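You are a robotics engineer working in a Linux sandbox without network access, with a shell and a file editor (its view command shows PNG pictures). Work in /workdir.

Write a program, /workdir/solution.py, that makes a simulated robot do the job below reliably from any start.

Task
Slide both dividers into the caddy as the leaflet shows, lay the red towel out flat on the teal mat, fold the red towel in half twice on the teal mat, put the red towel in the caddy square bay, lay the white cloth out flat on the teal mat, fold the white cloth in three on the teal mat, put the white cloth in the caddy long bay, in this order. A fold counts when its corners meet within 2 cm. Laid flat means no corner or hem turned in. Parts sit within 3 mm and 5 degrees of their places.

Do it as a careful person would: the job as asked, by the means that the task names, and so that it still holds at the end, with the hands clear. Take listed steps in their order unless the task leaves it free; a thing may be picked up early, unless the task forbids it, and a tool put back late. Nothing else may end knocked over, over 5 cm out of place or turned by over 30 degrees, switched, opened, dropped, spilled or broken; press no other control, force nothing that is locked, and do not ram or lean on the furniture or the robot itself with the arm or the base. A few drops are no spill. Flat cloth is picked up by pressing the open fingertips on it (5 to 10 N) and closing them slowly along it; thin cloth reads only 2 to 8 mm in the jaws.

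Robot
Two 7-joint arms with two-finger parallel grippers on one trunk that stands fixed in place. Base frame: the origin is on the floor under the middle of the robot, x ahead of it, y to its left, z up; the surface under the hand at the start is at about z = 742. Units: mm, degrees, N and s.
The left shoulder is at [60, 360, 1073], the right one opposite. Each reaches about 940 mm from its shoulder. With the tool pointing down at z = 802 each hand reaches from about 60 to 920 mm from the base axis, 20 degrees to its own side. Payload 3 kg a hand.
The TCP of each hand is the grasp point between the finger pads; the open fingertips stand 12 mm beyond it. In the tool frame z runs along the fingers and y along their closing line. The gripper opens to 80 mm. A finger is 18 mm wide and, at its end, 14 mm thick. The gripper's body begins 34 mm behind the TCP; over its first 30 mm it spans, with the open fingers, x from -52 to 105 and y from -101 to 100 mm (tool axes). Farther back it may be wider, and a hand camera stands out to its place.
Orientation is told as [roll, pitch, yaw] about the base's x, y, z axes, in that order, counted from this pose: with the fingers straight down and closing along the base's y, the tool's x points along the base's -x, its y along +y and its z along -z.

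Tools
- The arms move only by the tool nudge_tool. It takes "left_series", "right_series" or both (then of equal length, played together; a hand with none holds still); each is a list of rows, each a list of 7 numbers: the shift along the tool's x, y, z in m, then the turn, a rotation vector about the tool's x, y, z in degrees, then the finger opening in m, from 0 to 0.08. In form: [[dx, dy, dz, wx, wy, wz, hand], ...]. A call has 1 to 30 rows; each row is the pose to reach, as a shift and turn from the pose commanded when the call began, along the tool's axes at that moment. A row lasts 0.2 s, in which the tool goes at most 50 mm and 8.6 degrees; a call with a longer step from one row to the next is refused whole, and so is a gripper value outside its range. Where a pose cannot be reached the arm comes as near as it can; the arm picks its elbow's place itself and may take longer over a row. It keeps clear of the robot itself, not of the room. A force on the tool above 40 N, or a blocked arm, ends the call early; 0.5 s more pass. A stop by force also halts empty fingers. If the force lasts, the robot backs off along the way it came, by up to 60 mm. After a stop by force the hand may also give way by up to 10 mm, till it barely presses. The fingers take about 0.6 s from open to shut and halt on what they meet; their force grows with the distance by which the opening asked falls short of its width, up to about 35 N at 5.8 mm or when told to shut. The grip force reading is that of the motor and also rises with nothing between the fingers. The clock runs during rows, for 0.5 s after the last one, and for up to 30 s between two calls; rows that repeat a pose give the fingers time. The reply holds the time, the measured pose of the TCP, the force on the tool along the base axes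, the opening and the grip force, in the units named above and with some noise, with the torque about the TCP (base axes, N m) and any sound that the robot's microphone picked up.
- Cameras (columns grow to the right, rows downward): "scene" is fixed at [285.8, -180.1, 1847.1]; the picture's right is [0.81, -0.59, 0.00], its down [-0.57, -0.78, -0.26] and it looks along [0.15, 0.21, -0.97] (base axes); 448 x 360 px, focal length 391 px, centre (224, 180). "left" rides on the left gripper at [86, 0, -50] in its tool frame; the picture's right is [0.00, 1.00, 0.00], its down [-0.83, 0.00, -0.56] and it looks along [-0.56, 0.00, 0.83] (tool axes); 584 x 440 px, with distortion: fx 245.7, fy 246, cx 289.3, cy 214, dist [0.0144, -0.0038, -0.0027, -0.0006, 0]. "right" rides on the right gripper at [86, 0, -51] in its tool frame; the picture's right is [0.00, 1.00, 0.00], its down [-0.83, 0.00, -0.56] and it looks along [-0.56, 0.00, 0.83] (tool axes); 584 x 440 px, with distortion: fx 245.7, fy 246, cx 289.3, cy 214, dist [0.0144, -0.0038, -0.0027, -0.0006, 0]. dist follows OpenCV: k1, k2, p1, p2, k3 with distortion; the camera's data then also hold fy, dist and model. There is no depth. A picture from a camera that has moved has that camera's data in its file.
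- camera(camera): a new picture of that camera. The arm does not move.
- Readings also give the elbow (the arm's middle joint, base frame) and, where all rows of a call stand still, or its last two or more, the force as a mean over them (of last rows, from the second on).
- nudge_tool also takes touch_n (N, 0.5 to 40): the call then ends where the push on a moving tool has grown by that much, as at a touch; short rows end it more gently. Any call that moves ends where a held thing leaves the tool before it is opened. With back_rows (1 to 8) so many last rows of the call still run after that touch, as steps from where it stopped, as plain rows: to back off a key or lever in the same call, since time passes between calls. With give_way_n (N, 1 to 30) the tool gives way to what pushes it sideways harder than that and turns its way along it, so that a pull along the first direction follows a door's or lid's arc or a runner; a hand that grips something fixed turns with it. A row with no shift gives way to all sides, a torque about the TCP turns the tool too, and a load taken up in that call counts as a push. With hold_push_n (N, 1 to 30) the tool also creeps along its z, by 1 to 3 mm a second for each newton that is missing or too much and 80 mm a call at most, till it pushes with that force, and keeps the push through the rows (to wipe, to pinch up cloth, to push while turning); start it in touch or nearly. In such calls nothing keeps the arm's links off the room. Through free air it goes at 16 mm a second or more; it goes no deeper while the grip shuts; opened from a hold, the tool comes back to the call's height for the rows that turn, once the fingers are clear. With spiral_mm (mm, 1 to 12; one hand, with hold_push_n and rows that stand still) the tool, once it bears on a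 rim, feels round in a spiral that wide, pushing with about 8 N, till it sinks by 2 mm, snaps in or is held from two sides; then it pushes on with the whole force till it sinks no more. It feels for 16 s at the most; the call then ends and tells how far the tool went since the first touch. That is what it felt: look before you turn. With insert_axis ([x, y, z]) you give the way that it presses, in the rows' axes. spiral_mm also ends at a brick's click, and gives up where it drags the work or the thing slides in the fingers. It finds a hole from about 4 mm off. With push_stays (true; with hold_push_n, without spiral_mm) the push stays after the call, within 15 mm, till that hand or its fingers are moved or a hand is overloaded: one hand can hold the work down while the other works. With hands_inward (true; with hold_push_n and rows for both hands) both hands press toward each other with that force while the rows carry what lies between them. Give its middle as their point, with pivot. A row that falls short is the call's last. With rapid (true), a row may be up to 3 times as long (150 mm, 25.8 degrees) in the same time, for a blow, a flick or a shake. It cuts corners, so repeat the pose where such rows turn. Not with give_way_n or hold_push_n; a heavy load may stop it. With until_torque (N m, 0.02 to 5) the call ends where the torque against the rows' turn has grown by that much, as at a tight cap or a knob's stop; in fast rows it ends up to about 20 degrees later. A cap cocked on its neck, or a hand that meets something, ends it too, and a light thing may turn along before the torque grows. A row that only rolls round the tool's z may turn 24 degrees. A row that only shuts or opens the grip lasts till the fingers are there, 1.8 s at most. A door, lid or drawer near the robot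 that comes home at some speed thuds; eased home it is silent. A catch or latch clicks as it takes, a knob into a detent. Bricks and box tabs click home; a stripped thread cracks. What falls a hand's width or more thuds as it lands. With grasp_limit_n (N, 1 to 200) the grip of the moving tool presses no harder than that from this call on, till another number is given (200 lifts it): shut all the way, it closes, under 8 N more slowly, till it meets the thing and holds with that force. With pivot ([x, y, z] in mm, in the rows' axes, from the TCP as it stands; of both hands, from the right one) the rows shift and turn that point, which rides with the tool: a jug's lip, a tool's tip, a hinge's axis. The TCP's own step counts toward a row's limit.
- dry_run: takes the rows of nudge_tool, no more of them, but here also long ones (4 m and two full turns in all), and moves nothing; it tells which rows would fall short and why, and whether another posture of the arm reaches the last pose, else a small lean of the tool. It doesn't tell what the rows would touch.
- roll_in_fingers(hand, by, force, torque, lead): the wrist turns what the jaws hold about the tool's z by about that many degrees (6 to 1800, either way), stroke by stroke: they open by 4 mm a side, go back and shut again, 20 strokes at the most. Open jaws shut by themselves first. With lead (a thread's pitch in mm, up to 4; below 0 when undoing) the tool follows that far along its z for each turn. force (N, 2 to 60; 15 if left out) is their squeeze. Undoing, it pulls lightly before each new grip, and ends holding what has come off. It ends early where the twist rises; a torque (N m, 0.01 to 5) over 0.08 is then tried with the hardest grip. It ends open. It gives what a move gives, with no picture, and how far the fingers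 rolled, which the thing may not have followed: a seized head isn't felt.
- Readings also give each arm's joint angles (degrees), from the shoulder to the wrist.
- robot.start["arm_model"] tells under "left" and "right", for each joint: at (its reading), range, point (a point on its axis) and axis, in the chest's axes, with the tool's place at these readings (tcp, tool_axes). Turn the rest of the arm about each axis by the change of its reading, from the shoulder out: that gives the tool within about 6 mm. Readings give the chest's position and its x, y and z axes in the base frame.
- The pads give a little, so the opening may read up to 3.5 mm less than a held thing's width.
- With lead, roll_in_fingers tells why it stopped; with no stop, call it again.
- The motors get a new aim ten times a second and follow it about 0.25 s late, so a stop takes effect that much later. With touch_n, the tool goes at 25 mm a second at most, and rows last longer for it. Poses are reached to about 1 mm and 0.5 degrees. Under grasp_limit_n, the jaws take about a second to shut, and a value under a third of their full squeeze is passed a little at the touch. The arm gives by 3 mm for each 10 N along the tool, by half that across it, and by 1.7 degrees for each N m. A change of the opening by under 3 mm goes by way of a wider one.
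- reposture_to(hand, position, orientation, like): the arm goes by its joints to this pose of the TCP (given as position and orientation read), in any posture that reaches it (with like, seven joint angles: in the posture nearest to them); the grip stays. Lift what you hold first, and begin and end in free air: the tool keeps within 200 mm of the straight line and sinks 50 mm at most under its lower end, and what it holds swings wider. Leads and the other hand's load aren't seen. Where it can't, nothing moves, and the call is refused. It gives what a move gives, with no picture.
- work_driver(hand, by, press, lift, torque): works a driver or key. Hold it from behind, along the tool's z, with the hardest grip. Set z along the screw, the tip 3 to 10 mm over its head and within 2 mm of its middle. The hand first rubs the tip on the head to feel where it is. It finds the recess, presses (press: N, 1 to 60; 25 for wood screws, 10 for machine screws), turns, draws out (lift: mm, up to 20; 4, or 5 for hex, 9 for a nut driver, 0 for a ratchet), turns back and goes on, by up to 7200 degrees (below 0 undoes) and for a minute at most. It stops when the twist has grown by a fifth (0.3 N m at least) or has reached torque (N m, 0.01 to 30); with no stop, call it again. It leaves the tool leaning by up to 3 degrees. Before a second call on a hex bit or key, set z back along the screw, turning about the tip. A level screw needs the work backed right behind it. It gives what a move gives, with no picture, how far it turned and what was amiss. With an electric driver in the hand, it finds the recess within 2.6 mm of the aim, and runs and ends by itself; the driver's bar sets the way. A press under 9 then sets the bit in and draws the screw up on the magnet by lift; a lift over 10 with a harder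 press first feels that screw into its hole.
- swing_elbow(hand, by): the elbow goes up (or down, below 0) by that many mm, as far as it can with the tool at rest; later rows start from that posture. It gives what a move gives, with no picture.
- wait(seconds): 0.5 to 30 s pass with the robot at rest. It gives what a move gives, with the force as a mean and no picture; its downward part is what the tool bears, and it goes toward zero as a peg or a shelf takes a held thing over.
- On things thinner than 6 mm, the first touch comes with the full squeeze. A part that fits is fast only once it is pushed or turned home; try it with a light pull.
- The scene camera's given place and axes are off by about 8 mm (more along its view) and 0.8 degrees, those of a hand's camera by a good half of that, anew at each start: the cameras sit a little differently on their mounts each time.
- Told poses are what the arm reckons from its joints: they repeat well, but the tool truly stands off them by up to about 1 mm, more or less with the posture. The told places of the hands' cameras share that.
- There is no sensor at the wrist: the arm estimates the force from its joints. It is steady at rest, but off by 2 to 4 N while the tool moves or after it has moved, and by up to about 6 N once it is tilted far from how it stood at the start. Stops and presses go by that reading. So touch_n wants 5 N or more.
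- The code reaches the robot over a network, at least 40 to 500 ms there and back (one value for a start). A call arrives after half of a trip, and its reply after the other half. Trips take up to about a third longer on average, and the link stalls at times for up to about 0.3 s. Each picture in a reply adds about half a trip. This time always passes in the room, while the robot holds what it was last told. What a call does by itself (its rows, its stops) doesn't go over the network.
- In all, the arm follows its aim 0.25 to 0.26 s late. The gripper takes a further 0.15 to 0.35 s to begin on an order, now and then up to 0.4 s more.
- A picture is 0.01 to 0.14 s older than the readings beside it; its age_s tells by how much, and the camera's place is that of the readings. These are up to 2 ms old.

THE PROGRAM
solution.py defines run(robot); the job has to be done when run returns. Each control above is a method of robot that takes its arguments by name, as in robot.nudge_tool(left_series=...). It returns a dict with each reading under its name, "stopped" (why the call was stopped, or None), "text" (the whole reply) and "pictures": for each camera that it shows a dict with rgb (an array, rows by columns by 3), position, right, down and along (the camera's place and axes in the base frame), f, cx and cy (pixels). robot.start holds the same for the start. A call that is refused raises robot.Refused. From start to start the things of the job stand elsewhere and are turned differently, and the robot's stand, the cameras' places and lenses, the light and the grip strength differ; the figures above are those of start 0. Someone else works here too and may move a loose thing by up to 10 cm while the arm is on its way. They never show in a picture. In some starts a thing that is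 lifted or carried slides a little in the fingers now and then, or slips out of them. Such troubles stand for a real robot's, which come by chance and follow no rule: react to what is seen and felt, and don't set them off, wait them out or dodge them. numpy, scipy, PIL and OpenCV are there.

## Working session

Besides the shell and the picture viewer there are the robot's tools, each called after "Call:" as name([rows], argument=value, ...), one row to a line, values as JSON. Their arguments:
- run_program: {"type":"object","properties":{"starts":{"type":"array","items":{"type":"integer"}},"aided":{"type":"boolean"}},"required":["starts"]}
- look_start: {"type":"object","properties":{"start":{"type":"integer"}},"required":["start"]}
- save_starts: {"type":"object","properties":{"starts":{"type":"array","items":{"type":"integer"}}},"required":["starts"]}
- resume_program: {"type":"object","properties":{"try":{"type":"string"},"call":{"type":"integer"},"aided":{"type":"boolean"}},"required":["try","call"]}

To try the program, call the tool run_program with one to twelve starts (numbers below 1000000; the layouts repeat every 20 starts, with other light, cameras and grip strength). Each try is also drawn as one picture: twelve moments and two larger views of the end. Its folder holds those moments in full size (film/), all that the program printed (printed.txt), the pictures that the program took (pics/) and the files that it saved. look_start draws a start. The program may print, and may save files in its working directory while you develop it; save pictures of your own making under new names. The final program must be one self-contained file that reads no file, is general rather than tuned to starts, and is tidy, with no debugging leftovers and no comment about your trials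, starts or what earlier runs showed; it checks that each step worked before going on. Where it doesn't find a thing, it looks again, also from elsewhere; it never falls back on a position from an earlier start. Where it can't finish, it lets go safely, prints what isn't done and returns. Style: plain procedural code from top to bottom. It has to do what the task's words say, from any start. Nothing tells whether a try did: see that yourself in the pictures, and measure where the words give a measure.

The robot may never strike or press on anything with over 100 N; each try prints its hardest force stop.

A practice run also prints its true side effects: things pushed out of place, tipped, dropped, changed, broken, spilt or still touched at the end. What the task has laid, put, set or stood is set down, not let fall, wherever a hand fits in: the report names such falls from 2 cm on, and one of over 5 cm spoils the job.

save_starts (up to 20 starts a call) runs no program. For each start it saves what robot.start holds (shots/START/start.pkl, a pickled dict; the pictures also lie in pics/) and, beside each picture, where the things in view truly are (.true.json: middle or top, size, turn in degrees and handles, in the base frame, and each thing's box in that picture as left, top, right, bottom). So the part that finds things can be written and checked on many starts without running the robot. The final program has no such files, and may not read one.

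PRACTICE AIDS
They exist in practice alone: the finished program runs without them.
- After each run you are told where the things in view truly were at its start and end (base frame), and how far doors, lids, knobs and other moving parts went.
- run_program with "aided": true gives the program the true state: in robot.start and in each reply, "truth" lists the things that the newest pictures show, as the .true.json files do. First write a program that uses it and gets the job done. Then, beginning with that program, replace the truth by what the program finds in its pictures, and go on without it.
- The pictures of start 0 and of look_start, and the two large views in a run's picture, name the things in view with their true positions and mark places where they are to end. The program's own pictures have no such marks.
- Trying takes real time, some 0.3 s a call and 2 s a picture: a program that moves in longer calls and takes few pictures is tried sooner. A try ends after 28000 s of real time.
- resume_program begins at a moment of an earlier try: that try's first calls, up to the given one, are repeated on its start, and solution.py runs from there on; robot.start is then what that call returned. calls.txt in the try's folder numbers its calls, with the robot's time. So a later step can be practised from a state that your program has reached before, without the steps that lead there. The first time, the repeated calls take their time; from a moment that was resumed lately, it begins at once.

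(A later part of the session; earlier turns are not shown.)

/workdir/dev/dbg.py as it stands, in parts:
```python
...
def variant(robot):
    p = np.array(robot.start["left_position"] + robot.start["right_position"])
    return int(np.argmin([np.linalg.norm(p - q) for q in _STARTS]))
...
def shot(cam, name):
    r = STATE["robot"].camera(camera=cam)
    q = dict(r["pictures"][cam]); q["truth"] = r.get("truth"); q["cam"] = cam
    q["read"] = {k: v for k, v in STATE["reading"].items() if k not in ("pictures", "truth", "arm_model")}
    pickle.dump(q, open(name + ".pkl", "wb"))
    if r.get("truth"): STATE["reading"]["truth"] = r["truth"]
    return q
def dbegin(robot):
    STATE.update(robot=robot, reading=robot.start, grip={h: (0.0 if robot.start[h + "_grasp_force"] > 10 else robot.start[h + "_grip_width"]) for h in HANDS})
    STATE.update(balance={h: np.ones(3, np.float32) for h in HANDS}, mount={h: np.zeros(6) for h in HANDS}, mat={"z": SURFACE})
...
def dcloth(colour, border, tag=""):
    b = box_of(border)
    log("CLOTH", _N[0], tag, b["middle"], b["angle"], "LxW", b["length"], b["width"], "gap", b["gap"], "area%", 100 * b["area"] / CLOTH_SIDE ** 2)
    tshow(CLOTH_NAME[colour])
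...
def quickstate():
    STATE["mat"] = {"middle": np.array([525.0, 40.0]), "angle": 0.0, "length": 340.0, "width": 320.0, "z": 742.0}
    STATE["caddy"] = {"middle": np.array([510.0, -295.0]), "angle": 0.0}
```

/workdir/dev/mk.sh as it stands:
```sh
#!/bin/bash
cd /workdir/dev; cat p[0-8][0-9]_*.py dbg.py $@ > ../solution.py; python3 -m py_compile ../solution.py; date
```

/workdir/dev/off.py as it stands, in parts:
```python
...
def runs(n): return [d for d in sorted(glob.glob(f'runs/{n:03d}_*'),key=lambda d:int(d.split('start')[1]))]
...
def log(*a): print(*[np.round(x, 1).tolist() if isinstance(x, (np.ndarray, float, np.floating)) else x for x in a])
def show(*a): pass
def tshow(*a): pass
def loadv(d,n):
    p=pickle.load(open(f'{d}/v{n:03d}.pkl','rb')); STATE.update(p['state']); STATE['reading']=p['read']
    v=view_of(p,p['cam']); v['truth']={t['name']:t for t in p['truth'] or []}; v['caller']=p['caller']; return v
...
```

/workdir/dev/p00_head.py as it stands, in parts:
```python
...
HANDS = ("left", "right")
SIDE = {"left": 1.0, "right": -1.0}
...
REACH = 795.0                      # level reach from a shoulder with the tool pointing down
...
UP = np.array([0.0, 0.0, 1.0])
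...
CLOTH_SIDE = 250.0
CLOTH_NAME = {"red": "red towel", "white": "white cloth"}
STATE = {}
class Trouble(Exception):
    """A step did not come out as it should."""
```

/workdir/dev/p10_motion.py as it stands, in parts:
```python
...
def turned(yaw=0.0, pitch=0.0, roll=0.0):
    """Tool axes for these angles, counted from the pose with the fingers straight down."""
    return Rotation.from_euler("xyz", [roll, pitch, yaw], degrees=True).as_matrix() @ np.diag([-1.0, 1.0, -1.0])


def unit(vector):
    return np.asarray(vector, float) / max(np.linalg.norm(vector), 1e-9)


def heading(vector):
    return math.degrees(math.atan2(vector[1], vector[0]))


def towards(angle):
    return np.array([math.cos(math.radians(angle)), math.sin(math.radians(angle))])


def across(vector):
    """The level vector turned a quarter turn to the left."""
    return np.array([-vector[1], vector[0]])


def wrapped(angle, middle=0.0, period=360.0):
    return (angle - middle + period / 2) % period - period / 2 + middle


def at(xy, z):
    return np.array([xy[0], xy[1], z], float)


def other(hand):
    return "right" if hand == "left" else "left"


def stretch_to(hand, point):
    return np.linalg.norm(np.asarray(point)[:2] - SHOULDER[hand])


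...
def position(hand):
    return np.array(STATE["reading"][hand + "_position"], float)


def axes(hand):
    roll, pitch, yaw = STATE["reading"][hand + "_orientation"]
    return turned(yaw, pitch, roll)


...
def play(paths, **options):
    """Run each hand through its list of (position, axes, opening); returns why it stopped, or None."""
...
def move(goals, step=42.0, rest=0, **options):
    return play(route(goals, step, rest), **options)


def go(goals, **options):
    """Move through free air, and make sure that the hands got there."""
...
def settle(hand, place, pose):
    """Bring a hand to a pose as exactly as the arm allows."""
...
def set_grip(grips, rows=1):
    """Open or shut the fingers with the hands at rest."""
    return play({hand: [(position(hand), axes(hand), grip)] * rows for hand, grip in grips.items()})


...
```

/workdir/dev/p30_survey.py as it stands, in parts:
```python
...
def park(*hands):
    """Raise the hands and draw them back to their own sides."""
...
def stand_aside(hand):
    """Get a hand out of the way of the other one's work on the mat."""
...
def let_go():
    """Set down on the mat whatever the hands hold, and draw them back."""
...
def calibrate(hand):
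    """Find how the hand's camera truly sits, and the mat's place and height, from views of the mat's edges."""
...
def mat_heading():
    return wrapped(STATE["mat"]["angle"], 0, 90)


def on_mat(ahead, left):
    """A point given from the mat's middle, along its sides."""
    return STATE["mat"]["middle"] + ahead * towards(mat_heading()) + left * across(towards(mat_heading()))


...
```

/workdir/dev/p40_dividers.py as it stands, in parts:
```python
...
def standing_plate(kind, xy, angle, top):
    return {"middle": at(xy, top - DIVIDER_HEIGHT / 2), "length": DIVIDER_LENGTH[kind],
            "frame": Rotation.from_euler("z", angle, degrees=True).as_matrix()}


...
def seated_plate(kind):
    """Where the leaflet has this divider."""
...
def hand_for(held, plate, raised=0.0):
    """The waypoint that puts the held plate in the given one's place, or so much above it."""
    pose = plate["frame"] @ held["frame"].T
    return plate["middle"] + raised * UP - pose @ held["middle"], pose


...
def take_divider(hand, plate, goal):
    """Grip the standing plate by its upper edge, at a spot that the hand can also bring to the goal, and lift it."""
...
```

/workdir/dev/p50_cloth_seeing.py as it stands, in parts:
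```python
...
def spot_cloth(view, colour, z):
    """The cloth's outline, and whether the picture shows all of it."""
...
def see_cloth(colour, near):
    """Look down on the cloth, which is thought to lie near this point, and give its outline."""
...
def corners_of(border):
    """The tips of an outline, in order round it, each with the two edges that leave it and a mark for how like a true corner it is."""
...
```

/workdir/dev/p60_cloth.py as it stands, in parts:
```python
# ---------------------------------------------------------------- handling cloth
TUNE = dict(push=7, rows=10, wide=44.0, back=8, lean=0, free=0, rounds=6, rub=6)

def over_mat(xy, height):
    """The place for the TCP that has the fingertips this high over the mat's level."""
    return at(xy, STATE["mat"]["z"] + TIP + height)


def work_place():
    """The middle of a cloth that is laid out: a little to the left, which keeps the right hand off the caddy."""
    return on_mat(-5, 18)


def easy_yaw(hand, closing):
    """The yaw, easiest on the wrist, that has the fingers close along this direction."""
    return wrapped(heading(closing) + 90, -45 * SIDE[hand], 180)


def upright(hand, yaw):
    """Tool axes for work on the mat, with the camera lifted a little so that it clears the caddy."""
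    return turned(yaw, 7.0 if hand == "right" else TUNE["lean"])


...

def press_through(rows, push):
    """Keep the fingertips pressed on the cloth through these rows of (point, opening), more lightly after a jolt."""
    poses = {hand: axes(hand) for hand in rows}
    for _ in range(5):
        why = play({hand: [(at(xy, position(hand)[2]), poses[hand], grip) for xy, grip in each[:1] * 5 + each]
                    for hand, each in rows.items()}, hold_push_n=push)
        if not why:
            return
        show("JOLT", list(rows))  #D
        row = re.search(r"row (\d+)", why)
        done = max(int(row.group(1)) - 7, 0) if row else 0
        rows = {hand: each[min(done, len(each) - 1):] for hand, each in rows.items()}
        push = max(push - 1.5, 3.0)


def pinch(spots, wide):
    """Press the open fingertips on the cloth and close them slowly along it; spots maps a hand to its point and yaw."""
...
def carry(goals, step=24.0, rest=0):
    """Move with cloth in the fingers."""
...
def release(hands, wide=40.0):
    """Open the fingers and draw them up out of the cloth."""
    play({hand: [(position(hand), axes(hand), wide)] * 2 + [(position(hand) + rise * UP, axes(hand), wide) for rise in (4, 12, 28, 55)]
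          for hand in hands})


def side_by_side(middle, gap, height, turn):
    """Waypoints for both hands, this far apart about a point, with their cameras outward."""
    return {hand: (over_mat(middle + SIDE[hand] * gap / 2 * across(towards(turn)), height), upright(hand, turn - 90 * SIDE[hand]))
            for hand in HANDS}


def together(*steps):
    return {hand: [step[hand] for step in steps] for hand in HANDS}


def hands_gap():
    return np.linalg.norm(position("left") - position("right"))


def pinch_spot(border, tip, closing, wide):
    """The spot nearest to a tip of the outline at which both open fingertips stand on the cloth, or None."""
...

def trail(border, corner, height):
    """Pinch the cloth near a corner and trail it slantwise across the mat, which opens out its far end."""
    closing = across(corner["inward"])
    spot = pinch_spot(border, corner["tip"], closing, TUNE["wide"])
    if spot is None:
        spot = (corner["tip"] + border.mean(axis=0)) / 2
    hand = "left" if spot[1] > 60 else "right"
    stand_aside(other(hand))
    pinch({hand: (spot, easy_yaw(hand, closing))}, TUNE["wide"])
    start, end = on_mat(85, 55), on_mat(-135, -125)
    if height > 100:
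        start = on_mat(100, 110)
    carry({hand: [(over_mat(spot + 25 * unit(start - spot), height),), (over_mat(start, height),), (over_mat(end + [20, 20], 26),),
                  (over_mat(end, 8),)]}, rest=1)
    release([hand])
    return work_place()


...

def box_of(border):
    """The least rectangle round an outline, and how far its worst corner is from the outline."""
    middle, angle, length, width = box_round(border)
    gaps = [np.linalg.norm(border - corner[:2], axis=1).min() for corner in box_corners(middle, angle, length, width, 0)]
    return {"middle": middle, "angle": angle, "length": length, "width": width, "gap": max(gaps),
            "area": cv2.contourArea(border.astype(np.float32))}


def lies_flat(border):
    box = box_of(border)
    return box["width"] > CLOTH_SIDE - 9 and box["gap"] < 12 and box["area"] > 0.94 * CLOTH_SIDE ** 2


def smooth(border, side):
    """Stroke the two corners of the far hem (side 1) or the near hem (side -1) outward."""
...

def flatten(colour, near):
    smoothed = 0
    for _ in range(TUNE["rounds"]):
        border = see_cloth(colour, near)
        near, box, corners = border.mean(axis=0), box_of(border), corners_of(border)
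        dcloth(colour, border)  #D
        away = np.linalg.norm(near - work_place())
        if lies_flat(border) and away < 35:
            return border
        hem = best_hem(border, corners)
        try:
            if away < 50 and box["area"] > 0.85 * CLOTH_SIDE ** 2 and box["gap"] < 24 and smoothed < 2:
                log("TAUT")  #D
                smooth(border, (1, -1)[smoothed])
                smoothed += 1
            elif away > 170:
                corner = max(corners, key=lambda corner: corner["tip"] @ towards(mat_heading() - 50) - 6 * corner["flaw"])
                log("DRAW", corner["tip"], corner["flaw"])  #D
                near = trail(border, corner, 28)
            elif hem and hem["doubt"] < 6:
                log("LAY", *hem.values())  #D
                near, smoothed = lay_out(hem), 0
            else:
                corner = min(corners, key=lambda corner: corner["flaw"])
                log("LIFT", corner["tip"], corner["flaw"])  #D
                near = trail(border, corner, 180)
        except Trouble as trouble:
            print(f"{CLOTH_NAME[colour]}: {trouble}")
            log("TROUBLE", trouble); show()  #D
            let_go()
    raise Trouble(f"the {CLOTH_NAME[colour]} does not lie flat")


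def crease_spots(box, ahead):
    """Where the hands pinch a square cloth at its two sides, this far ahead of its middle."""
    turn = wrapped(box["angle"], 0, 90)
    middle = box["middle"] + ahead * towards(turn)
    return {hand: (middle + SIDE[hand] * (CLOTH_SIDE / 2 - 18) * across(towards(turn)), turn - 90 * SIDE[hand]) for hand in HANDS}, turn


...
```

```bash
cd /workdir/dev; cp p60_cloth.py old_p60_b.txt; python3 - <<'E'
s=open('p60_cloth.py').read()
def cut(s,a,b,new):
    i=s.index(a); j=s.index(b,i); return s[:i]+new+s[j:]
s=s.replace('TUNE = dict(push=7, rows=10, wide=44.0, back=8, lean=0, free=0, rounds=6, rub=6)','TUNE = dict(push=7, rows=10, wide=44.0, back=8, lean=8, free=0, rounds=6, rub=6, shake=0, prefer=0)')
s=cut(s,'def upright(','def press_through','''def upright(hand, yaw, gap=CLOTH_SIDE):
    """Tool axes for work on the mat: the camera lifted a little, or the right hand leaning away where the left one is close."""
    leans = (0.0, 8.0) if hand == "left" else (-13.0, 7.0)
    return turned(yaw, np.interp(gap, (135, 200), leans))


def touch_down(spots, wide):
    """Bring the fingertips to just over the cloth; spots maps a hand to its point and yaw."""
    gap = np.linalg.norm(spots["left"][0] - spots["right"][0]) if len(spots) == 2 else CLOTH_SIDE
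    if len(spots) == 2:
        apart = max(240 - gap, 0) / 2 * unit(spots["left"][0] - spots["right"][0])
    paths = {}
    for hand, (xy, yaw) in spots.items():
        first = xy + SIDE[hand] * apart if len(spots) == 2 else xy
        paths[hand] = [(at(position(hand), max(position(hand)[2], over_mat(xy, 110)[2])),),
                       (over_mat(first, 110), upright(hand, yaw, gap), wide), (over_mat(xy, 70),), (over_mat(xy, 36),)]
    go(paths, rest=1)
    move({hand: (over_mat(xy, 8), upright(hand, yaw, gap)) for hand, (xy, yaw) in spots.items()}, step=5.0, touch_n=12)


''')
s=s.replace('upright(hand, turn - 90 * SIDE[hand]))\n            for hand in HANDS}','upright(hand, turn - 90 * SIDE[hand], gap))\n            for hand in HANDS}')
s=cut(s,'def trail(','def box_of','''def trail(border, corner, end):
    """Pinch the cloth near a corner and trail it straight to a point, which draws out its hems."""
    closing = across(corner["inward"])
    spot = pinch_spot(border, corner["tip"], closing, TUNE["wide"])
    if spot is None:
        spot = (corner["tip"] + border.mean(axis=0)) / 2
    hand = "left" if spot[1] > 60 else "right"
    stand_aside(other(hand))
    pinch({hand: (spot, easy_yaw(hand, closing))}, TUNE["wide"])
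    way = unit(end - spot)
    carry({hand: [(over_mat(spot + 15 * way, 30),), (over_mat(end - 20 * way, 28),), (over_mat(end, 8),)]}, rest=1)
    release([hand])
    return end - 110 * way


def shake():
    """Shake out the hanging cloth."""
    play({hand: [(position(hand) + rise * UP, axes(hand), 0.0) for rise in (60, -10, 90, -10, 90, -10, 0, 0)] for hand in HANDS}, rapid=True)


def lay_out(hem):
    """Lift the cloth by the two corners of a hem, draw the hem straight, and trail the cloth onto the mat."""
    turn = hem["turn"]
    pinch({hand: (hem[hand], turn - 90 * SIDE[hand]) for hand in HANDS}, TUNE["wide"])
    way = -towards(mat_heading()) * np.sign(hem["inward"] @ towards(turn))
    end = work_place() + (CLOTH_SIDE / 2 - TUNE["wide"]) * way
    start, gap, held = end - 245 * way, hands_gap(), (hem["left"] + hem["right"]) / 2
    carry(together(*[side_by_side(held + (start - held) * share, gap, 130 + 120 * share ** 0.5, turn + (mat_heading() - turn) * share)
                     for share in np.linspace(0, 1, 5)]), step=30.0)
    move(side_by_side(start, CLOTH_SIDE - 10, 250, mat_heading()), step=4.0, touch_n=6)
    gap = hands_gap() - 7
    log("gap", gap)  #D
    carry(side_by_side(start, gap, 250, mat_heading()))
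    if TUNE["shake"]:
        shake()
    shot("left", "hang%d" % STATE["reading"]["time"])  #D
    tshow("red towel", "HANG"); tshow("white cloth", "HANG")  #D
    steps = [(-235, 235), (-25, 40), (TUNE["back"], 24), (0, 5)]
    carry(together(*[side_by_side(end + ahead * way, gap, height, mat_heading()) for ahead, height in steps]), step=22.0, rest=1)
    shot("left", "laid%d" % STATE["reading"]["time"])  #D
    if TUNE["free"] == 1:
        set_grip({hand: 10.0 for hand in HANDS}, 2)
        press_through({hand: [(position(hand)[:2] + 24 * share * way, 10 + 44 * share) for share in [*np.linspace(0, 1, 9), 1, 1]]
                       for hand in HANDS}, 5)
        release(HANDS, 54.0)
    else:
        release(HANDS, 50.0)
    return way


def best_hem(border, corners, trailed):
    """The two corners most likely to be the ends of one hem that both hands can take, with a mark for how doubtful that is.

    trailed is the direction in which the cloth was last drawn; the hem that came last then is the likeliest to be clean.
    """
    hems = []
    for first, second in itertools.permutations(corners, 2):
        chord = second["tip"] - first["tip"]
        length, inward = np.linalg.norm(chord), across(unit(chord))
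        turn = wrapped(heading(chord) - 90, 15, 180)
        if not 0.5 * CLOTH_SIDE < length < 1.1 * CLOTH_SIDE or not -45 < turn < 75:
            continue
        between = np.roll(border, -first["index"], axis=0)[:(second["index"] - first["index"]) % len(border)]
        bulge = (between - first["tip"]) @ inward
        doubt = (first["flaw"] + second["flaw"] + abs(length - CLOTH_SIDE) / 40 + max(-bulge.min() - 4, 0) / 8
                 + max(bulge.max() - 12, 0) / 20 + abs(turn) / 120 - inward @ trailed)
        if doubt > 14:
            continue
        tips = sorted((first["tip"], second["tip"]), key=lambda tip: -tip @ across(towards(turn)))
        spots = {hand: pinch_spot(border, tip, inward, TUNE["wide"]) for hand, tip in zip(HANDS, tips)}
        if any(spot is None for spot in spots.values()):
            continue
        gap = np.linalg.norm(spots["left"] - spots["right"])
        if gap < 100 or any(stretch_to(hand, spot) > REACH + (25 if gap < 135 else -15)
                            or not -175 < (spot - on_mat(0, 0)) @ towards(mat_heading()) < 125 for hand, spot in spots.items()):
            continue
        doubt += sum(max(np.linalg.norm(spots[hand] - tip) - 42, 0) for hand, tip in zip(HANDS, tips)) / 15
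        hems.append(dict(spots, turn=turn, inward=inward, doubt=doubt))
    return min(hems, key=lambda hem: hem["doubt"], default=None)


''')
s=cut(s,'def flatten(','def crease_spots','''def flatten(colour, near):
    smoothed, trailed = 0, np.array([TUNE["prefer"], 0.0])
    for _ in range(TUNE["rounds"]):
        border = see_cloth(colour, near)
        near, box, corners = border.mean(axis=0), box_of(border), corners_of(border)
        dcloth(colour, border)  #D
        away = np.linalg.norm(near - work_place())
        if lies_flat(border) and away < 35:
            return border
        hem = best_hem(border, corners, trailed)
        try:
            if away < 50 and box["area"] > 0.85 * CLOTH_SIDE ** 2 and box["gap"] < 20 and smoothed < 2:
                log("TAUT")  #D
                smooth(border, np.sign(trailed @ towards(mat_heading()) + 0.01) * (1, -1)[smoothed])
                smoothed += 1
            elif hem:
                log("LAY", *hem.values())  #D
                trailed = lay_out(hem)
                near, smoothed = work_place(), 0
            else:
                corner = max(corners, key=lambda corner: corner["tip"] @ towards(mat_heading() - 50) - 15 * corner["flaw"])
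                log("DRAW", corner["tip"], corner["flaw"])  #D
                near = trail(border, corner, on_mat(55, -125))
        except Trouble as trouble:
            print(f"{CLOTH_NAME[colour]}: {trouble}")
            log("TROUBLE", trouble); show()  #D
            let_go()
    dcloth(colour, see_cloth(colour, near))  #D
    raise Trouble(f"the {CLOTH_NAME[colour]} does not lie flat")


''')
open('p60_cloth.py','w').write(s)
E
cat > /tmp/a.py <<'E'
exec(open('/workdir/dev/off.py').read())
for d in runs(14):
    s=int(d.split('start')[1]); col=('red','white')[s%2]
    n=[int(l.split()[2]) for l in open(d+'/log.txt') if l.split()[1:2]==['CLOTH']][0]
    v=loadv(d,n); b,_=spot_cloth(v,col,744); cs=corners_of(b)
    for pf in (0,3,-3) if s<2 else (0,):
        h=best_hem(b,cs,np.array([pf,0.])); log(s,col,pf,*(h.values() if h else [None]))
    if s<2: log([(np.round(c['tip']).tolist(),round(c['flaw'],1)) for c in cs])
E
python3 /tmp/a.py
```

```text
0 red 0 [484.1, 360.3] [474.5, 251.5] -11.0 [-1.0, 0.2] 6.1
0 red 3 [415.4, 362.9] [422.5, 256.9] 3.1 [1.0, 0.1] 3.3
0 red -3 [484.1, 360.3] [474.5, 251.5] -11.0 [-1.0, 0.2] 3.2
[([370.0, 342.0], np.float64(5.9)), ([387.0, 245.0], np.float64(1.2)), ([420.0, 237.0], np.float64(5.2)), ([504.0, 231.0], np.float64(1.6)), ([529.0, 357.0], np.float64(0.7)), ([379.0, 378.0], np.float64(1.3))]
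1 white 0 [613.0, 361.6] [580.6, 244.6] -14.1 [1.0, -0.2] 7.1
1 white 3 [613.0, 361.6] [580.6, 244.6] -14.1 [1.0, -0.2] 4.2
1 white -3 [613.0, 361.6] [580.6, 244.6] -14.1 [1.0, -0.2] 10.0
[([545.0, 242.0], np.float64(2.9)), ([568.0, 230.0], np.float64(5.7)), ([705.0, 212.0], np.float64(1.0)), ([679.0, 391.0], np.float64(0.3)), ([646.0, 376.0], np.float64(0.9)), ([638.0, 370.0], np.float64(2.7)), ([580.0, 383.0], np.float64(1.3)), ([558.0, 302.0], np.float64(6.3)), ([557.0, 296.0], np.float64(6.1))]
2 red 0 [485.4, 360.2] [475.2, 251.1] -11.2 [-1.0, 0.2] 6.0
3 white 0 [625.7, 356.0] [574.4, 251.3] -27.8 [0.9, -0.5] 10.4
4 red 0 [485.0, 361.1] [473.4, 249.3] -10.5 [-1.0, 0.2] 6.2
5 white 0 [620.4, 362.7] [582.2, 243.8] -14.4 [1.0, -0.2] 7.3
6 red 0 [486.7, 361.6] [476.6, 251.2] -11.1 [-1.0, 0.2] 5.7
7 white 0 [622.9, 359.9] [582.7, 246.4] -15.1 [1.0, -0.3] 7.6
8 red 0 [484.3, 361.5] [472.0, 249.2] -10.8 [-1.0, 0.2] 5.6
9 white 0 [626.6, 354.3] [580.8, 255.3] -27.4 [0.9, -0.5] 10.3
10 red 0 [485.9, 361.0] [476.1, 251.4] -11.0 [-1.0, 0.2] 6.0
11 white 0 [623.1, 364.8] [583.7, 243.7] -13.8 [1.0, -0.2] 7.6
```

```bash
cd /workdir/dev; cat p40_dividers.py; grep -E "look|grip|seat|held" ../runs/007_start9/log.txt | cut -c1-200 | head -20
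```

```text
# ---------------------------------------------------------------- the dividers
# A plate is a dict of its middle, its length and its frame: along it, through it, and up its height.

def standing_plate(kind, xy, angle, top):
    return {"middle": at(xy, top - DIVIDER_HEIGHT / 2), "length": DIVIDER_LENGTH[kind],
            "frame": Rotation.from_euler("z", angle, degrees=True).as_matrix()}


def plate_point(plate, along=0.0, through=0.0, up=0.0):
    return plate["middle"] + plate["frame"] @ [along, through, up]


def shifted(plate, change):
    """The plate shifted along and turned about its own axes."""
    return dict(plate, middle=plate_point(plate, *change[:3]),
                frame=plate["frame"] @ Rotation.from_rotvec(change[3:], degrees=True).as_matrix())


def seated_plate(kind):
    """Where the leaflet has this divider."""
    caddy = STATE["caddy"]
    top = rim_level() - CADDY_HEIGHT + CADDY_WALL + DIVIDER_HEIGHT
    if kind == "long":
        return standing_plate(kind, in_caddy(caddy, 0, LONG_SLOT), caddy["angle"], top)
    left = (LONG_SLOT + DIVIDER_THICKNESS / 2 + CADDY_SIZE / 2 - CADDY_WALL) / 2
    return standing_plate(kind, in_caddy(caddy, SHORT_SLOT, left), caddy["angle"] - 90, top)


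def fit_plate(view, plate, free, reaches=(9, 3, 2), lowest=-math.inf):
    """Fit the plate to its yellow outline above the lowest level, changing only the free ones of its six freedoms.

    Returns the plate and how many points of the outline agree with it.
    """
    half = np.array([plate["length"], DIVIDER_THICKNESS, DIVIDER_HEIGHT]) / 2
    signal = light(view, (0, 0.2, -1))
    near_yellow = ndimage.binary_dilation(colour_mask(view["rgb"], "yellow"), iterations=2).astype(np.float32)
    for reach in reaches:
        eye = (view["place"] - plate["middle"]) @ plate["frame"]
        edges = []
        for (a, b, run), sign_a, sign_b in itertools.product(((0, 1, 2), (1, 2, 0), (2, 0, 1)), (-1, 1), (-1, 1)):
            if (sign_a * eye[a] > half[a]) == (sign_b * eye[b] > half[b]):
                continue
            ends = np.zeros((2, 3))
            ends[:, a], ends[:, b], ends[:, run] = sign_a * half[a], sign_b * half[b], (-half[run], half[run])
            start, end = (plate_point(plate, *point) for point in ends)
            if min(start[2], end[2]) < lowest:
                ends[:, 2] = np.maximum(ends[:, 2], lowest - plate["middle"][2])
                start, end = (plate_point(plate, *point) for point in ends)
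                if run != 2:
                    continue
            if run != 1:
                pixels = edge_pixels(view, signal, start, end, unit(plate["middle"] - (start + end) / 2), reach, 1.0)
                if len(pixels):
                    edges.append((ends, pixels[sample(near_yellow, pixels[None])[0] > 0.5]))

        def moved(values):
            change = np.zeros(6)
            change[list(free)] = values
            return shifted(plate, change)

        def errors(values):
            trial = moved(values)
            return np.concatenate([values / 30] + [misses(view, pixels, plate_point(trial, *ends[0]), plate_point(trial, *ends[1]))
                                                   for ends, pixels in edges])

        best = least_squares(errors, np.zeros(len(free)), loss="cauchy", f_scale=max(0.6, reach / 6)).x
        agreeing = int(np.sum(np.abs(errors(best)[len(free):]) < 1.0))
        plate = moved(best)
    return plate, agreeing


def spot_divider(view, kind):
    """The rough place of the divider's upper edge, taking it to be standing, and the breadth it shows."""
    top = seated_plate(kind)["middle"][2] + DIVIDER_HEIGHT / 2
    for part in blobs(ndimage.binary_closing(colour_mask(view["rgb"], "yellow") & (view["free"] > 0)), 120):
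        points = on_plane(view, np.argwhere(part)[:, ::-1], top * UP)[:, :2]
        middle, angle, length, width = box_round(points)
        if 0.8 < length / DIVIDER_LENGTH[kind] < 1.1 and width < 80:
            sideways = across(towards(angle))
            middle = middle + sideways * np.sign((middle - view["place"][:2]) @ sideways) * max(width / 2 - 2, 0)
            return standing_plate(kind, middle, angle, top), width
    return None


def find_divider(kind):
    """Find the divider; the long one's frame is turned so that its ribs lie as they must in the caddy."""
    plate, _ = search(lambda view: spot_divider(view, kind), kind + " divider")
    hand = nearer_hand(plate["middle"])
    park(other(hand))
    sideways = plate["frame"][:2, 1] * np.sign((np.array([400.0, 200.0 * SIDE[hand]]) - plate["middle"][:2]) @ plate["frame"][:2, 1])
    for aside, height in ((150, 380), (-150, 400)):
        view = look_down(hand, plate["middle"][:2] + aside * sideways, height)
        plate, width = spot_divider(view, kind) or (plate, None)
        if width is None:
            continue
        if width > 40:
            raise Trouble("the divider lies flat")
        plate, agreeing = fit_plate(view, plate, (0, 1, 5), (6, 3, 2))
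        log("found", plate["middle"], heading(plate["frame"][:, 0]), width, agreeing)  #D
        if agreeing < 45:
            continue
        if kind == "long":
            view = look_down(hand, plate["middle"][:2], 300)
            blueness = tints(view["rgb"])[1]
            ways = [shifted(plate, [0, 0, 0, 0, 0, turn]) for turn in (0, 180)]
            ribs = [sample(blueness, pixels_of(view, [[plate_point(way, SHORT_SLOT + along, through, 6)
                                                       for along in (-5, -4, 4, 5) for through in (5, 6, 7)]])).mean()
                    for way in ways]
            log("ribs", np.array(ribs) * 10)  #D
            plate = ways[int(np.argmin(ribs))]
        return plate
    raise Trouble(f"the {kind} divider was not made out")


def in_hand(hand, plate):
    return dict(plate, middle=(plate["middle"] - position(hand)) @ axes(hand), frame=axes(hand).T @ plate["frame"])


def out_of_hand(hand, held):
    return dict(held, middle=position(hand) + axes(hand) @ held["middle"], frame=axes(hand) @ held["frame"])


def hand_for(held, plate, raised=0.0):
    """The waypoint that puts the held plate in the given one's place, or so much above it."""
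    pose = plate["frame"] @ held["frame"].T
    return plate["middle"] + raised * UP - pose @ held["middle"], pose


def check_holding(hand, what):
    if not holding(hand):
        raise Trouble(f"the {what} is not in the fingers")


def take_divider(hand, plate, goal):
    """Grip the standing plate by its upper edge, at a spot that the hand can also bring to the goal, and lift it."""
    options = []
    for along, turn in itertools.product(np.arange(-plate["length"] / 2 + 42, plate["length"] / 2 - 41, 7.0), (0, 180)):
        if plate["length"] > 200 and abs(along - SHORT_SLOT) < 24:
            continue
        yaws = [wrapped(heading(each["frame"][:, 0]) + turn, -70 * SIDE[hand]) for each in (plate, goal)]
        stretch = max(stretch_to(hand, plate_point(each, along)) for each in (plate, goal))
        options.append((abs(along) + 10 * max(stretch - REACH + 8, 0) + sum(abs(yaw + 40 * SIDE[hand]) for yaw in yaws),
                        along, yaws[0]))
    _, along, yaw = min(options)
    spot = plate_point(plate, along, 0, DIVIDER_HEIGHT / 2 - 11)
    go({hand: (spot + 70 * UP, turned(yaw), 24.0)})
    if move({hand: (spot,)}, step=14.0, rest=1):
        raise Trouble("the fingers met something over the divider")
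    set_grip({hand: 0.0}, 2)
    check_holding(hand, "divider")
    held = in_hand(hand, plate)
    held["middle"][1] = 0.0
    held["frame"] = np.round(held["frame"])
    go({hand: (spot + 70 * UP,)}, step=15.0)
    return held


def look_along(hand, held):
    """Measure the caddy with the holding hand's camera, first setting that by the plate, which runs midway between the fingers."""
    view = look(hand)
    half = np.array([[0.0, DIVIDER_THICKNESS / 2, 0.0], [0.0, -DIVIDER_THICKNESS / 2, 0.0]]) @ axes(hand).T
    plate = out_of_hand(hand, held)
    middle = (position(hand) - plate["middle"]) @ plate["frame"][:, 0]
    run = np.sign(axes(hand)[:, 0] @ plate["frame"][:, 0])
    start, end = (plate_point(plate, middle + run * reach, 0, DIVIDER_HEIGHT / 2) for reach in (30, 70))
    flanks = [edge_pixels(view, light(view, (0, 0.2, -1)), start + side, end + side, -unit(side), 12, 1.0) for side in half]
    if min(len(flank) for flank in flanks) >= 15:
        offset = np.mean([np.median((on_plane(view, flank, start, plate["frame"][:, 2]) - start) @ axes(hand)[:, 1]) for flank in flanks])
        log("through", offset * 10, [len(flank) for flank in flanks])  #D
        if abs(offset) < 3:
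            STATE["mount"][hand] = STATE["mount"][hand] + offset * np.array([-1.15, 0, 0, 0, 0.22, 0])
            view = mounted(view, STATE["mount"][hand])
    caddy = fit_caddy(view, STATE["caddy"])
    log("along", caddy and (caddy["middle"].round(2).tolist(), round(caddy["angle"], 2)))  #D
    if caddy is None:
        raise Trouble("the caddy is not where it was")
    STATE["caddy"] = caddy


def look_from_side(hand, held):
    """Measure with the other hand's camera, against the caddy, how far along, how high and how level the plate is held."""
    plate = out_of_hand(hand, held)
    sideways = plate["frame"][:, 1] * -SIDE[hand] * np.sign(plate["frame"][1, 1])
    go({other(hand): (*camera_pose(plate["middle"] + 320 * sideways + 200 * UP, heading(-sideways), -24.0), 80.0)}, rest=1)
    view = look(other(hand))
    yellow = ndimage.binary_opening(colour_mask(view["rgb"], "yellow"))
    points = (on_plane(view, np.argwhere(yellow)[:, ::-1], plate["middle"], sideways) - plate["middle"]) @ plate["frame"]
    points = points[(np.abs(points[:, 0]) < plate["length"] / 2 + 30) & (np.abs(points[:, 2]) < 48 + 0.2 * np.abs(points[:, 0]))]
    if len(points) < 400:
        raise Trouble("the divider was not seen in the fingers")
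    middle, angle, _, _ = box_round(points[:, [0, 2]])
    plate, agreeing = fit_plate(view, shifted(plate, [middle[0], 0, middle[1], 0, -angle, 0]), (0, 1, 2, 4), (7, 3, 2))
    caddy = fit_caddy(view, STATE["caddy"])
    if agreeing < 45 or caddy is None:
        raise Trouble("the divider was not made out over the caddy")
    along = towards(caddy["angle"])
    error = (caddy["middle"] - STATE["caddy"]["middle"]) @ along
    new = in_hand(hand, dict(plate, middle=plate["middle"] - at(error * along, 0)))
    new["middle"][1] = 0.0
    log("side", agreeing, "caddy err", error, "d", new["middle"] - held["middle"], Rotation.from_matrix(new["frame"] @ held["frame"].T).as_rotvec(degrees=True), "now", out_of_hand(hand, new)["middle"])  #D
    return new


def plate_width(view):
    """How broad the held plate shows to its own hand's camera, which changes at once if it shifts in the fingers."""
    return colour_mask(view["rgb"], "yellow")[60:160, 200:380].sum() / 100


def aim_divider(hand, kind, held):
    """Bring the held divider over the caddy, measure both, and bring it over its slots."""
    clear = CADDY_HEIGHT + 38
    caddy = STATE["caddy"]
    left = LONG_SLOT if kind == "long" else 62.0
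    lengthwise = standing_plate(kind, in_caddy(caddy, 0, left), caddy["angle"], rim_level() + 14)
    if abs(wrapped(heading(hand_for(held, lengthwise)[1][:, 0]), 180) - 180) > 100 and kind == "short":
        lengthwise = shifted(lengthwise, [0, 0, 0, 0, 0, 180])
    hover, pose = hand_for(held, lengthwise, clear)
    go({hand: [(at(position(hand), hover[2]),), (hover, pose)]}, step=30.0, rest=1)
    check_holding(hand, "divider")
    look_along(hand, held)
    held = look_from_side(hand, held)
    tshow(kind + " divider")  #D
    if kind == "short":
        park(other(hand))
    hover, pose = hand_for(held, seated_plate(kind), clear)
    go({hand: (hover, pose)}, step=30.0, rest=1)
    check_holding(hand, "divider")
    if kind == "short":
        look_along(hand, held)
    return held


def slide_in(hand, kind, held):
    """Lower the held divider into its slots, aiming afresh whenever it catches."""
    depth = CADDY_HEIGHT - CADDY_WALL
    for along, through, turn in ((0, 0, 0), (0, 0, 0), (0.7, 0, 0.2), (-0.7, 0, -0.2), (0, 0.8, 0), (0, -0.8, 0),
                                 (0.7, 0.6, -0.2), (-0.7, -0.6, 0.2)):
        try:
            held = aim_divider(hand, kind, held)
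        except Trouble as trouble:
            print(f"{kind} divider: {trouble}")
            log("TROUBLE aim", trouble); show()  #D
            check_holding(hand, "divider")
            find_caddy()
            continue
        goal = shifted(seated_plate(kind), [along, through, 0, 0, 0, turn])
        if kind == "short":
            go({hand: [hand_for(held, shifted(goal, [-2.5, 0, 0, 0, 0, 0]), raised) for raised in (depth + 24, depth + 8)]},
               step=15.0)
        else:
            go({hand: hand_for(held, goal, depth + 14)}, step=15.0)
        settle(hand, *hand_for(held, goal, depth + 4))
        show("settled", [hand]); log("want", hand_for(held, goal, depth + 4)[0])  #D
        before = plate_width(look(hand))
        tshow(kind + " divider")  #D
        why = move({hand: hand_for(held, goal, depth - 12)}, step=3.0, touch_n=9)
        after = plate_width(look(hand))
        show("entered", [hand]); log("width", before, after); tshow(kind + " divider")  #D
        if why or abs(after - before) > 0.07 * before:
            continue
        move({hand: hand_for(held, goal, -4.0)}, step=5.0, touch_n=9)
        show("bottom", [hand]); tshow(kind + " divider")  #D
        if out_of_hand(hand, held)["middle"][2] - goal["middle"][2] < 6:
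            return
    raise Trouble(f"the {kind} divider does not go into its slots")


def is_seated(hand, kind):
    """Whether the divider's upper edge runs where it should, seen slantwise."""
    goal = seated_plate(kind)
    sideways = goal["frame"][:2, 1] * np.sign((SHOULDER[hand] - goal["middle"][:2]) @ goal["frame"][:2, 1])
    spot = at(goal["middle"][:2] + 190 * sideways, goal["middle"][2] + 260)
    go({hand: [(at(position(hand), max(position(hand)[2], spot[2] - 150)),), (*camera_pose(spot, heading(-sideways), 5.0), 80.0)]}, rest=1)
    view = look(hand)
    plate, agreeing = fit_plate(view, goal, (0, 2, 4), (6, 3, 2), rim_level() + 2)
    rises = [plate_point(plate, end)[2] - goal["middle"][2] for end in (-goal["length"] / 2, goal["length"] / 2)]
    log("seated?", agreeing, np.array(rises), (plate["middle"] - goal["middle"]) @ goal["frame"])  #D
    return agreeing >= 25 and max(np.abs(rises)) < 2.5


def fit_divider(kind):
    for _ in range(4):
        try:
            plate = find_divider(kind)
            hand = nearer_hand(plate["middle"])
            held = take_divider(hand, plate, seated_plate(kind))
            slide_in(hand, kind, held)
            set_grip({hand: 20.0})
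            go({hand: (position(hand) + 60 * UP,)})
            park(other(hand))
            if is_seated(hand, kind):
                return
        except Trouble as trouble:
            print(f"{kind} divider: {trouble}")
            log("TROUBLE", trouble); show(); shot("scene", f"trouble{int(STATE['reading']['time'])}"); tshow(kind + " divider"); tshow("caddy")  #D
            let_go()
    raise Trouble(f"the {kind} divider is not in its place")
[2|4] look 1 left look_down search
[8|13] look 2 right calibrate survey
[14|20] look 3 right calibrate survey
[17|26] look 4 right calibrate survey
[20|31] look 5 right calibrate survey
[28|40] look 6 left calibrate survey
[34|49] look 7 left calibrate survey
[37|55] look 8 left calibrate survey
[40|61] look 9 left calibrate survey
[47|71] look 10 right look_down search
[49|74] look 11 right look_down find_caddy
[52|80] look 12 left look_down search
[56|85] look 13 left look_down find_divider
[58|90] look 14 left look_down find_divider
[74|115] look 15 left look_along aim_divider
[78|124] look 16 right look_from_side aim_divider
[86|140] look 17 left slide_in fit_divider
[89|145] look 18 left slide_in fit_divider
[101|162] look 19 left is_seated fit_divider
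[101|162] seated? 43 [-2.8, 2.2] [2.2, 0.0, -0.3]
```

```bash
cd /workdir/dev; cat >> dbg.py <<'E'
def quick_dividers():
    """Open loop, for cloth experiments only."""
    park("right")
    for kind, y in (("long", 472.5), ("short", 417.0)):
        plate = standing_plate(kind, (510.0, y), 0.0, 794.0); goal = seated_plate(kind)
        held = take_divider("left", plate, goal)
        hover, pose = hand_for(held, goal, 70)
        go({"left": [(at(position("left"), hover[2]),), (hover, pose)]}, step=40.0)
        settle("left", *hand_for(held, goal, 42))
        move({"left": hand_for(held, goal, -2)}, step=5.0, touch_n=9); show("put " + kind, ["left"])
        set_grip({"left": 20.0}); go({"left": (position("left") + 90 * UP,)})
E
cat > e14.py <<'E'
def run(robot):
    dbegin(robot); v=variant(robot)
    col=('red','white')[v%3==2]; k=v//3
    TUNE.update(rounds=4, free=k%2, shake=k//2, prefer=(3,-3,3)[v%3])
    log(col,TUNE)
    try:
        quickstate()
        try: quick_dividers()
        except Trouble as t: log('DIV',t); set_grip({'left':40.0})
        calibrate('left')
        if col=='white':
            # take the red towel out of the way
            go({'left':[(np.array([449.,310,900]),turned(-45),80.0),(np.array([449.,310,800]),)]}); move({'left':(np.array([449.,310,760]),)},step=8.0,touch_n=10); set_grip({'left':0.0},2)
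            go({'left':[(np.array([449.,310,960]),),(np.array([460.,-225,960]),turned(0))]}); set_grip({'left':80.0},2)
        b=flatten(col,np.array([450.0,310.0]) if col=='red' else np.array([620.0,300.0]))
        for f in ((fold_in_half,fold_across) if col=='red' else (fold_in_three,)):
            near=f(box_of(b)); b=see_cloth(col,near); dcloth(col,b,f.__name__)
    except Trouble as t:
        print('FAILED',t)
E
./mk.sh e14.py
```

```text
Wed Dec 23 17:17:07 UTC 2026
```

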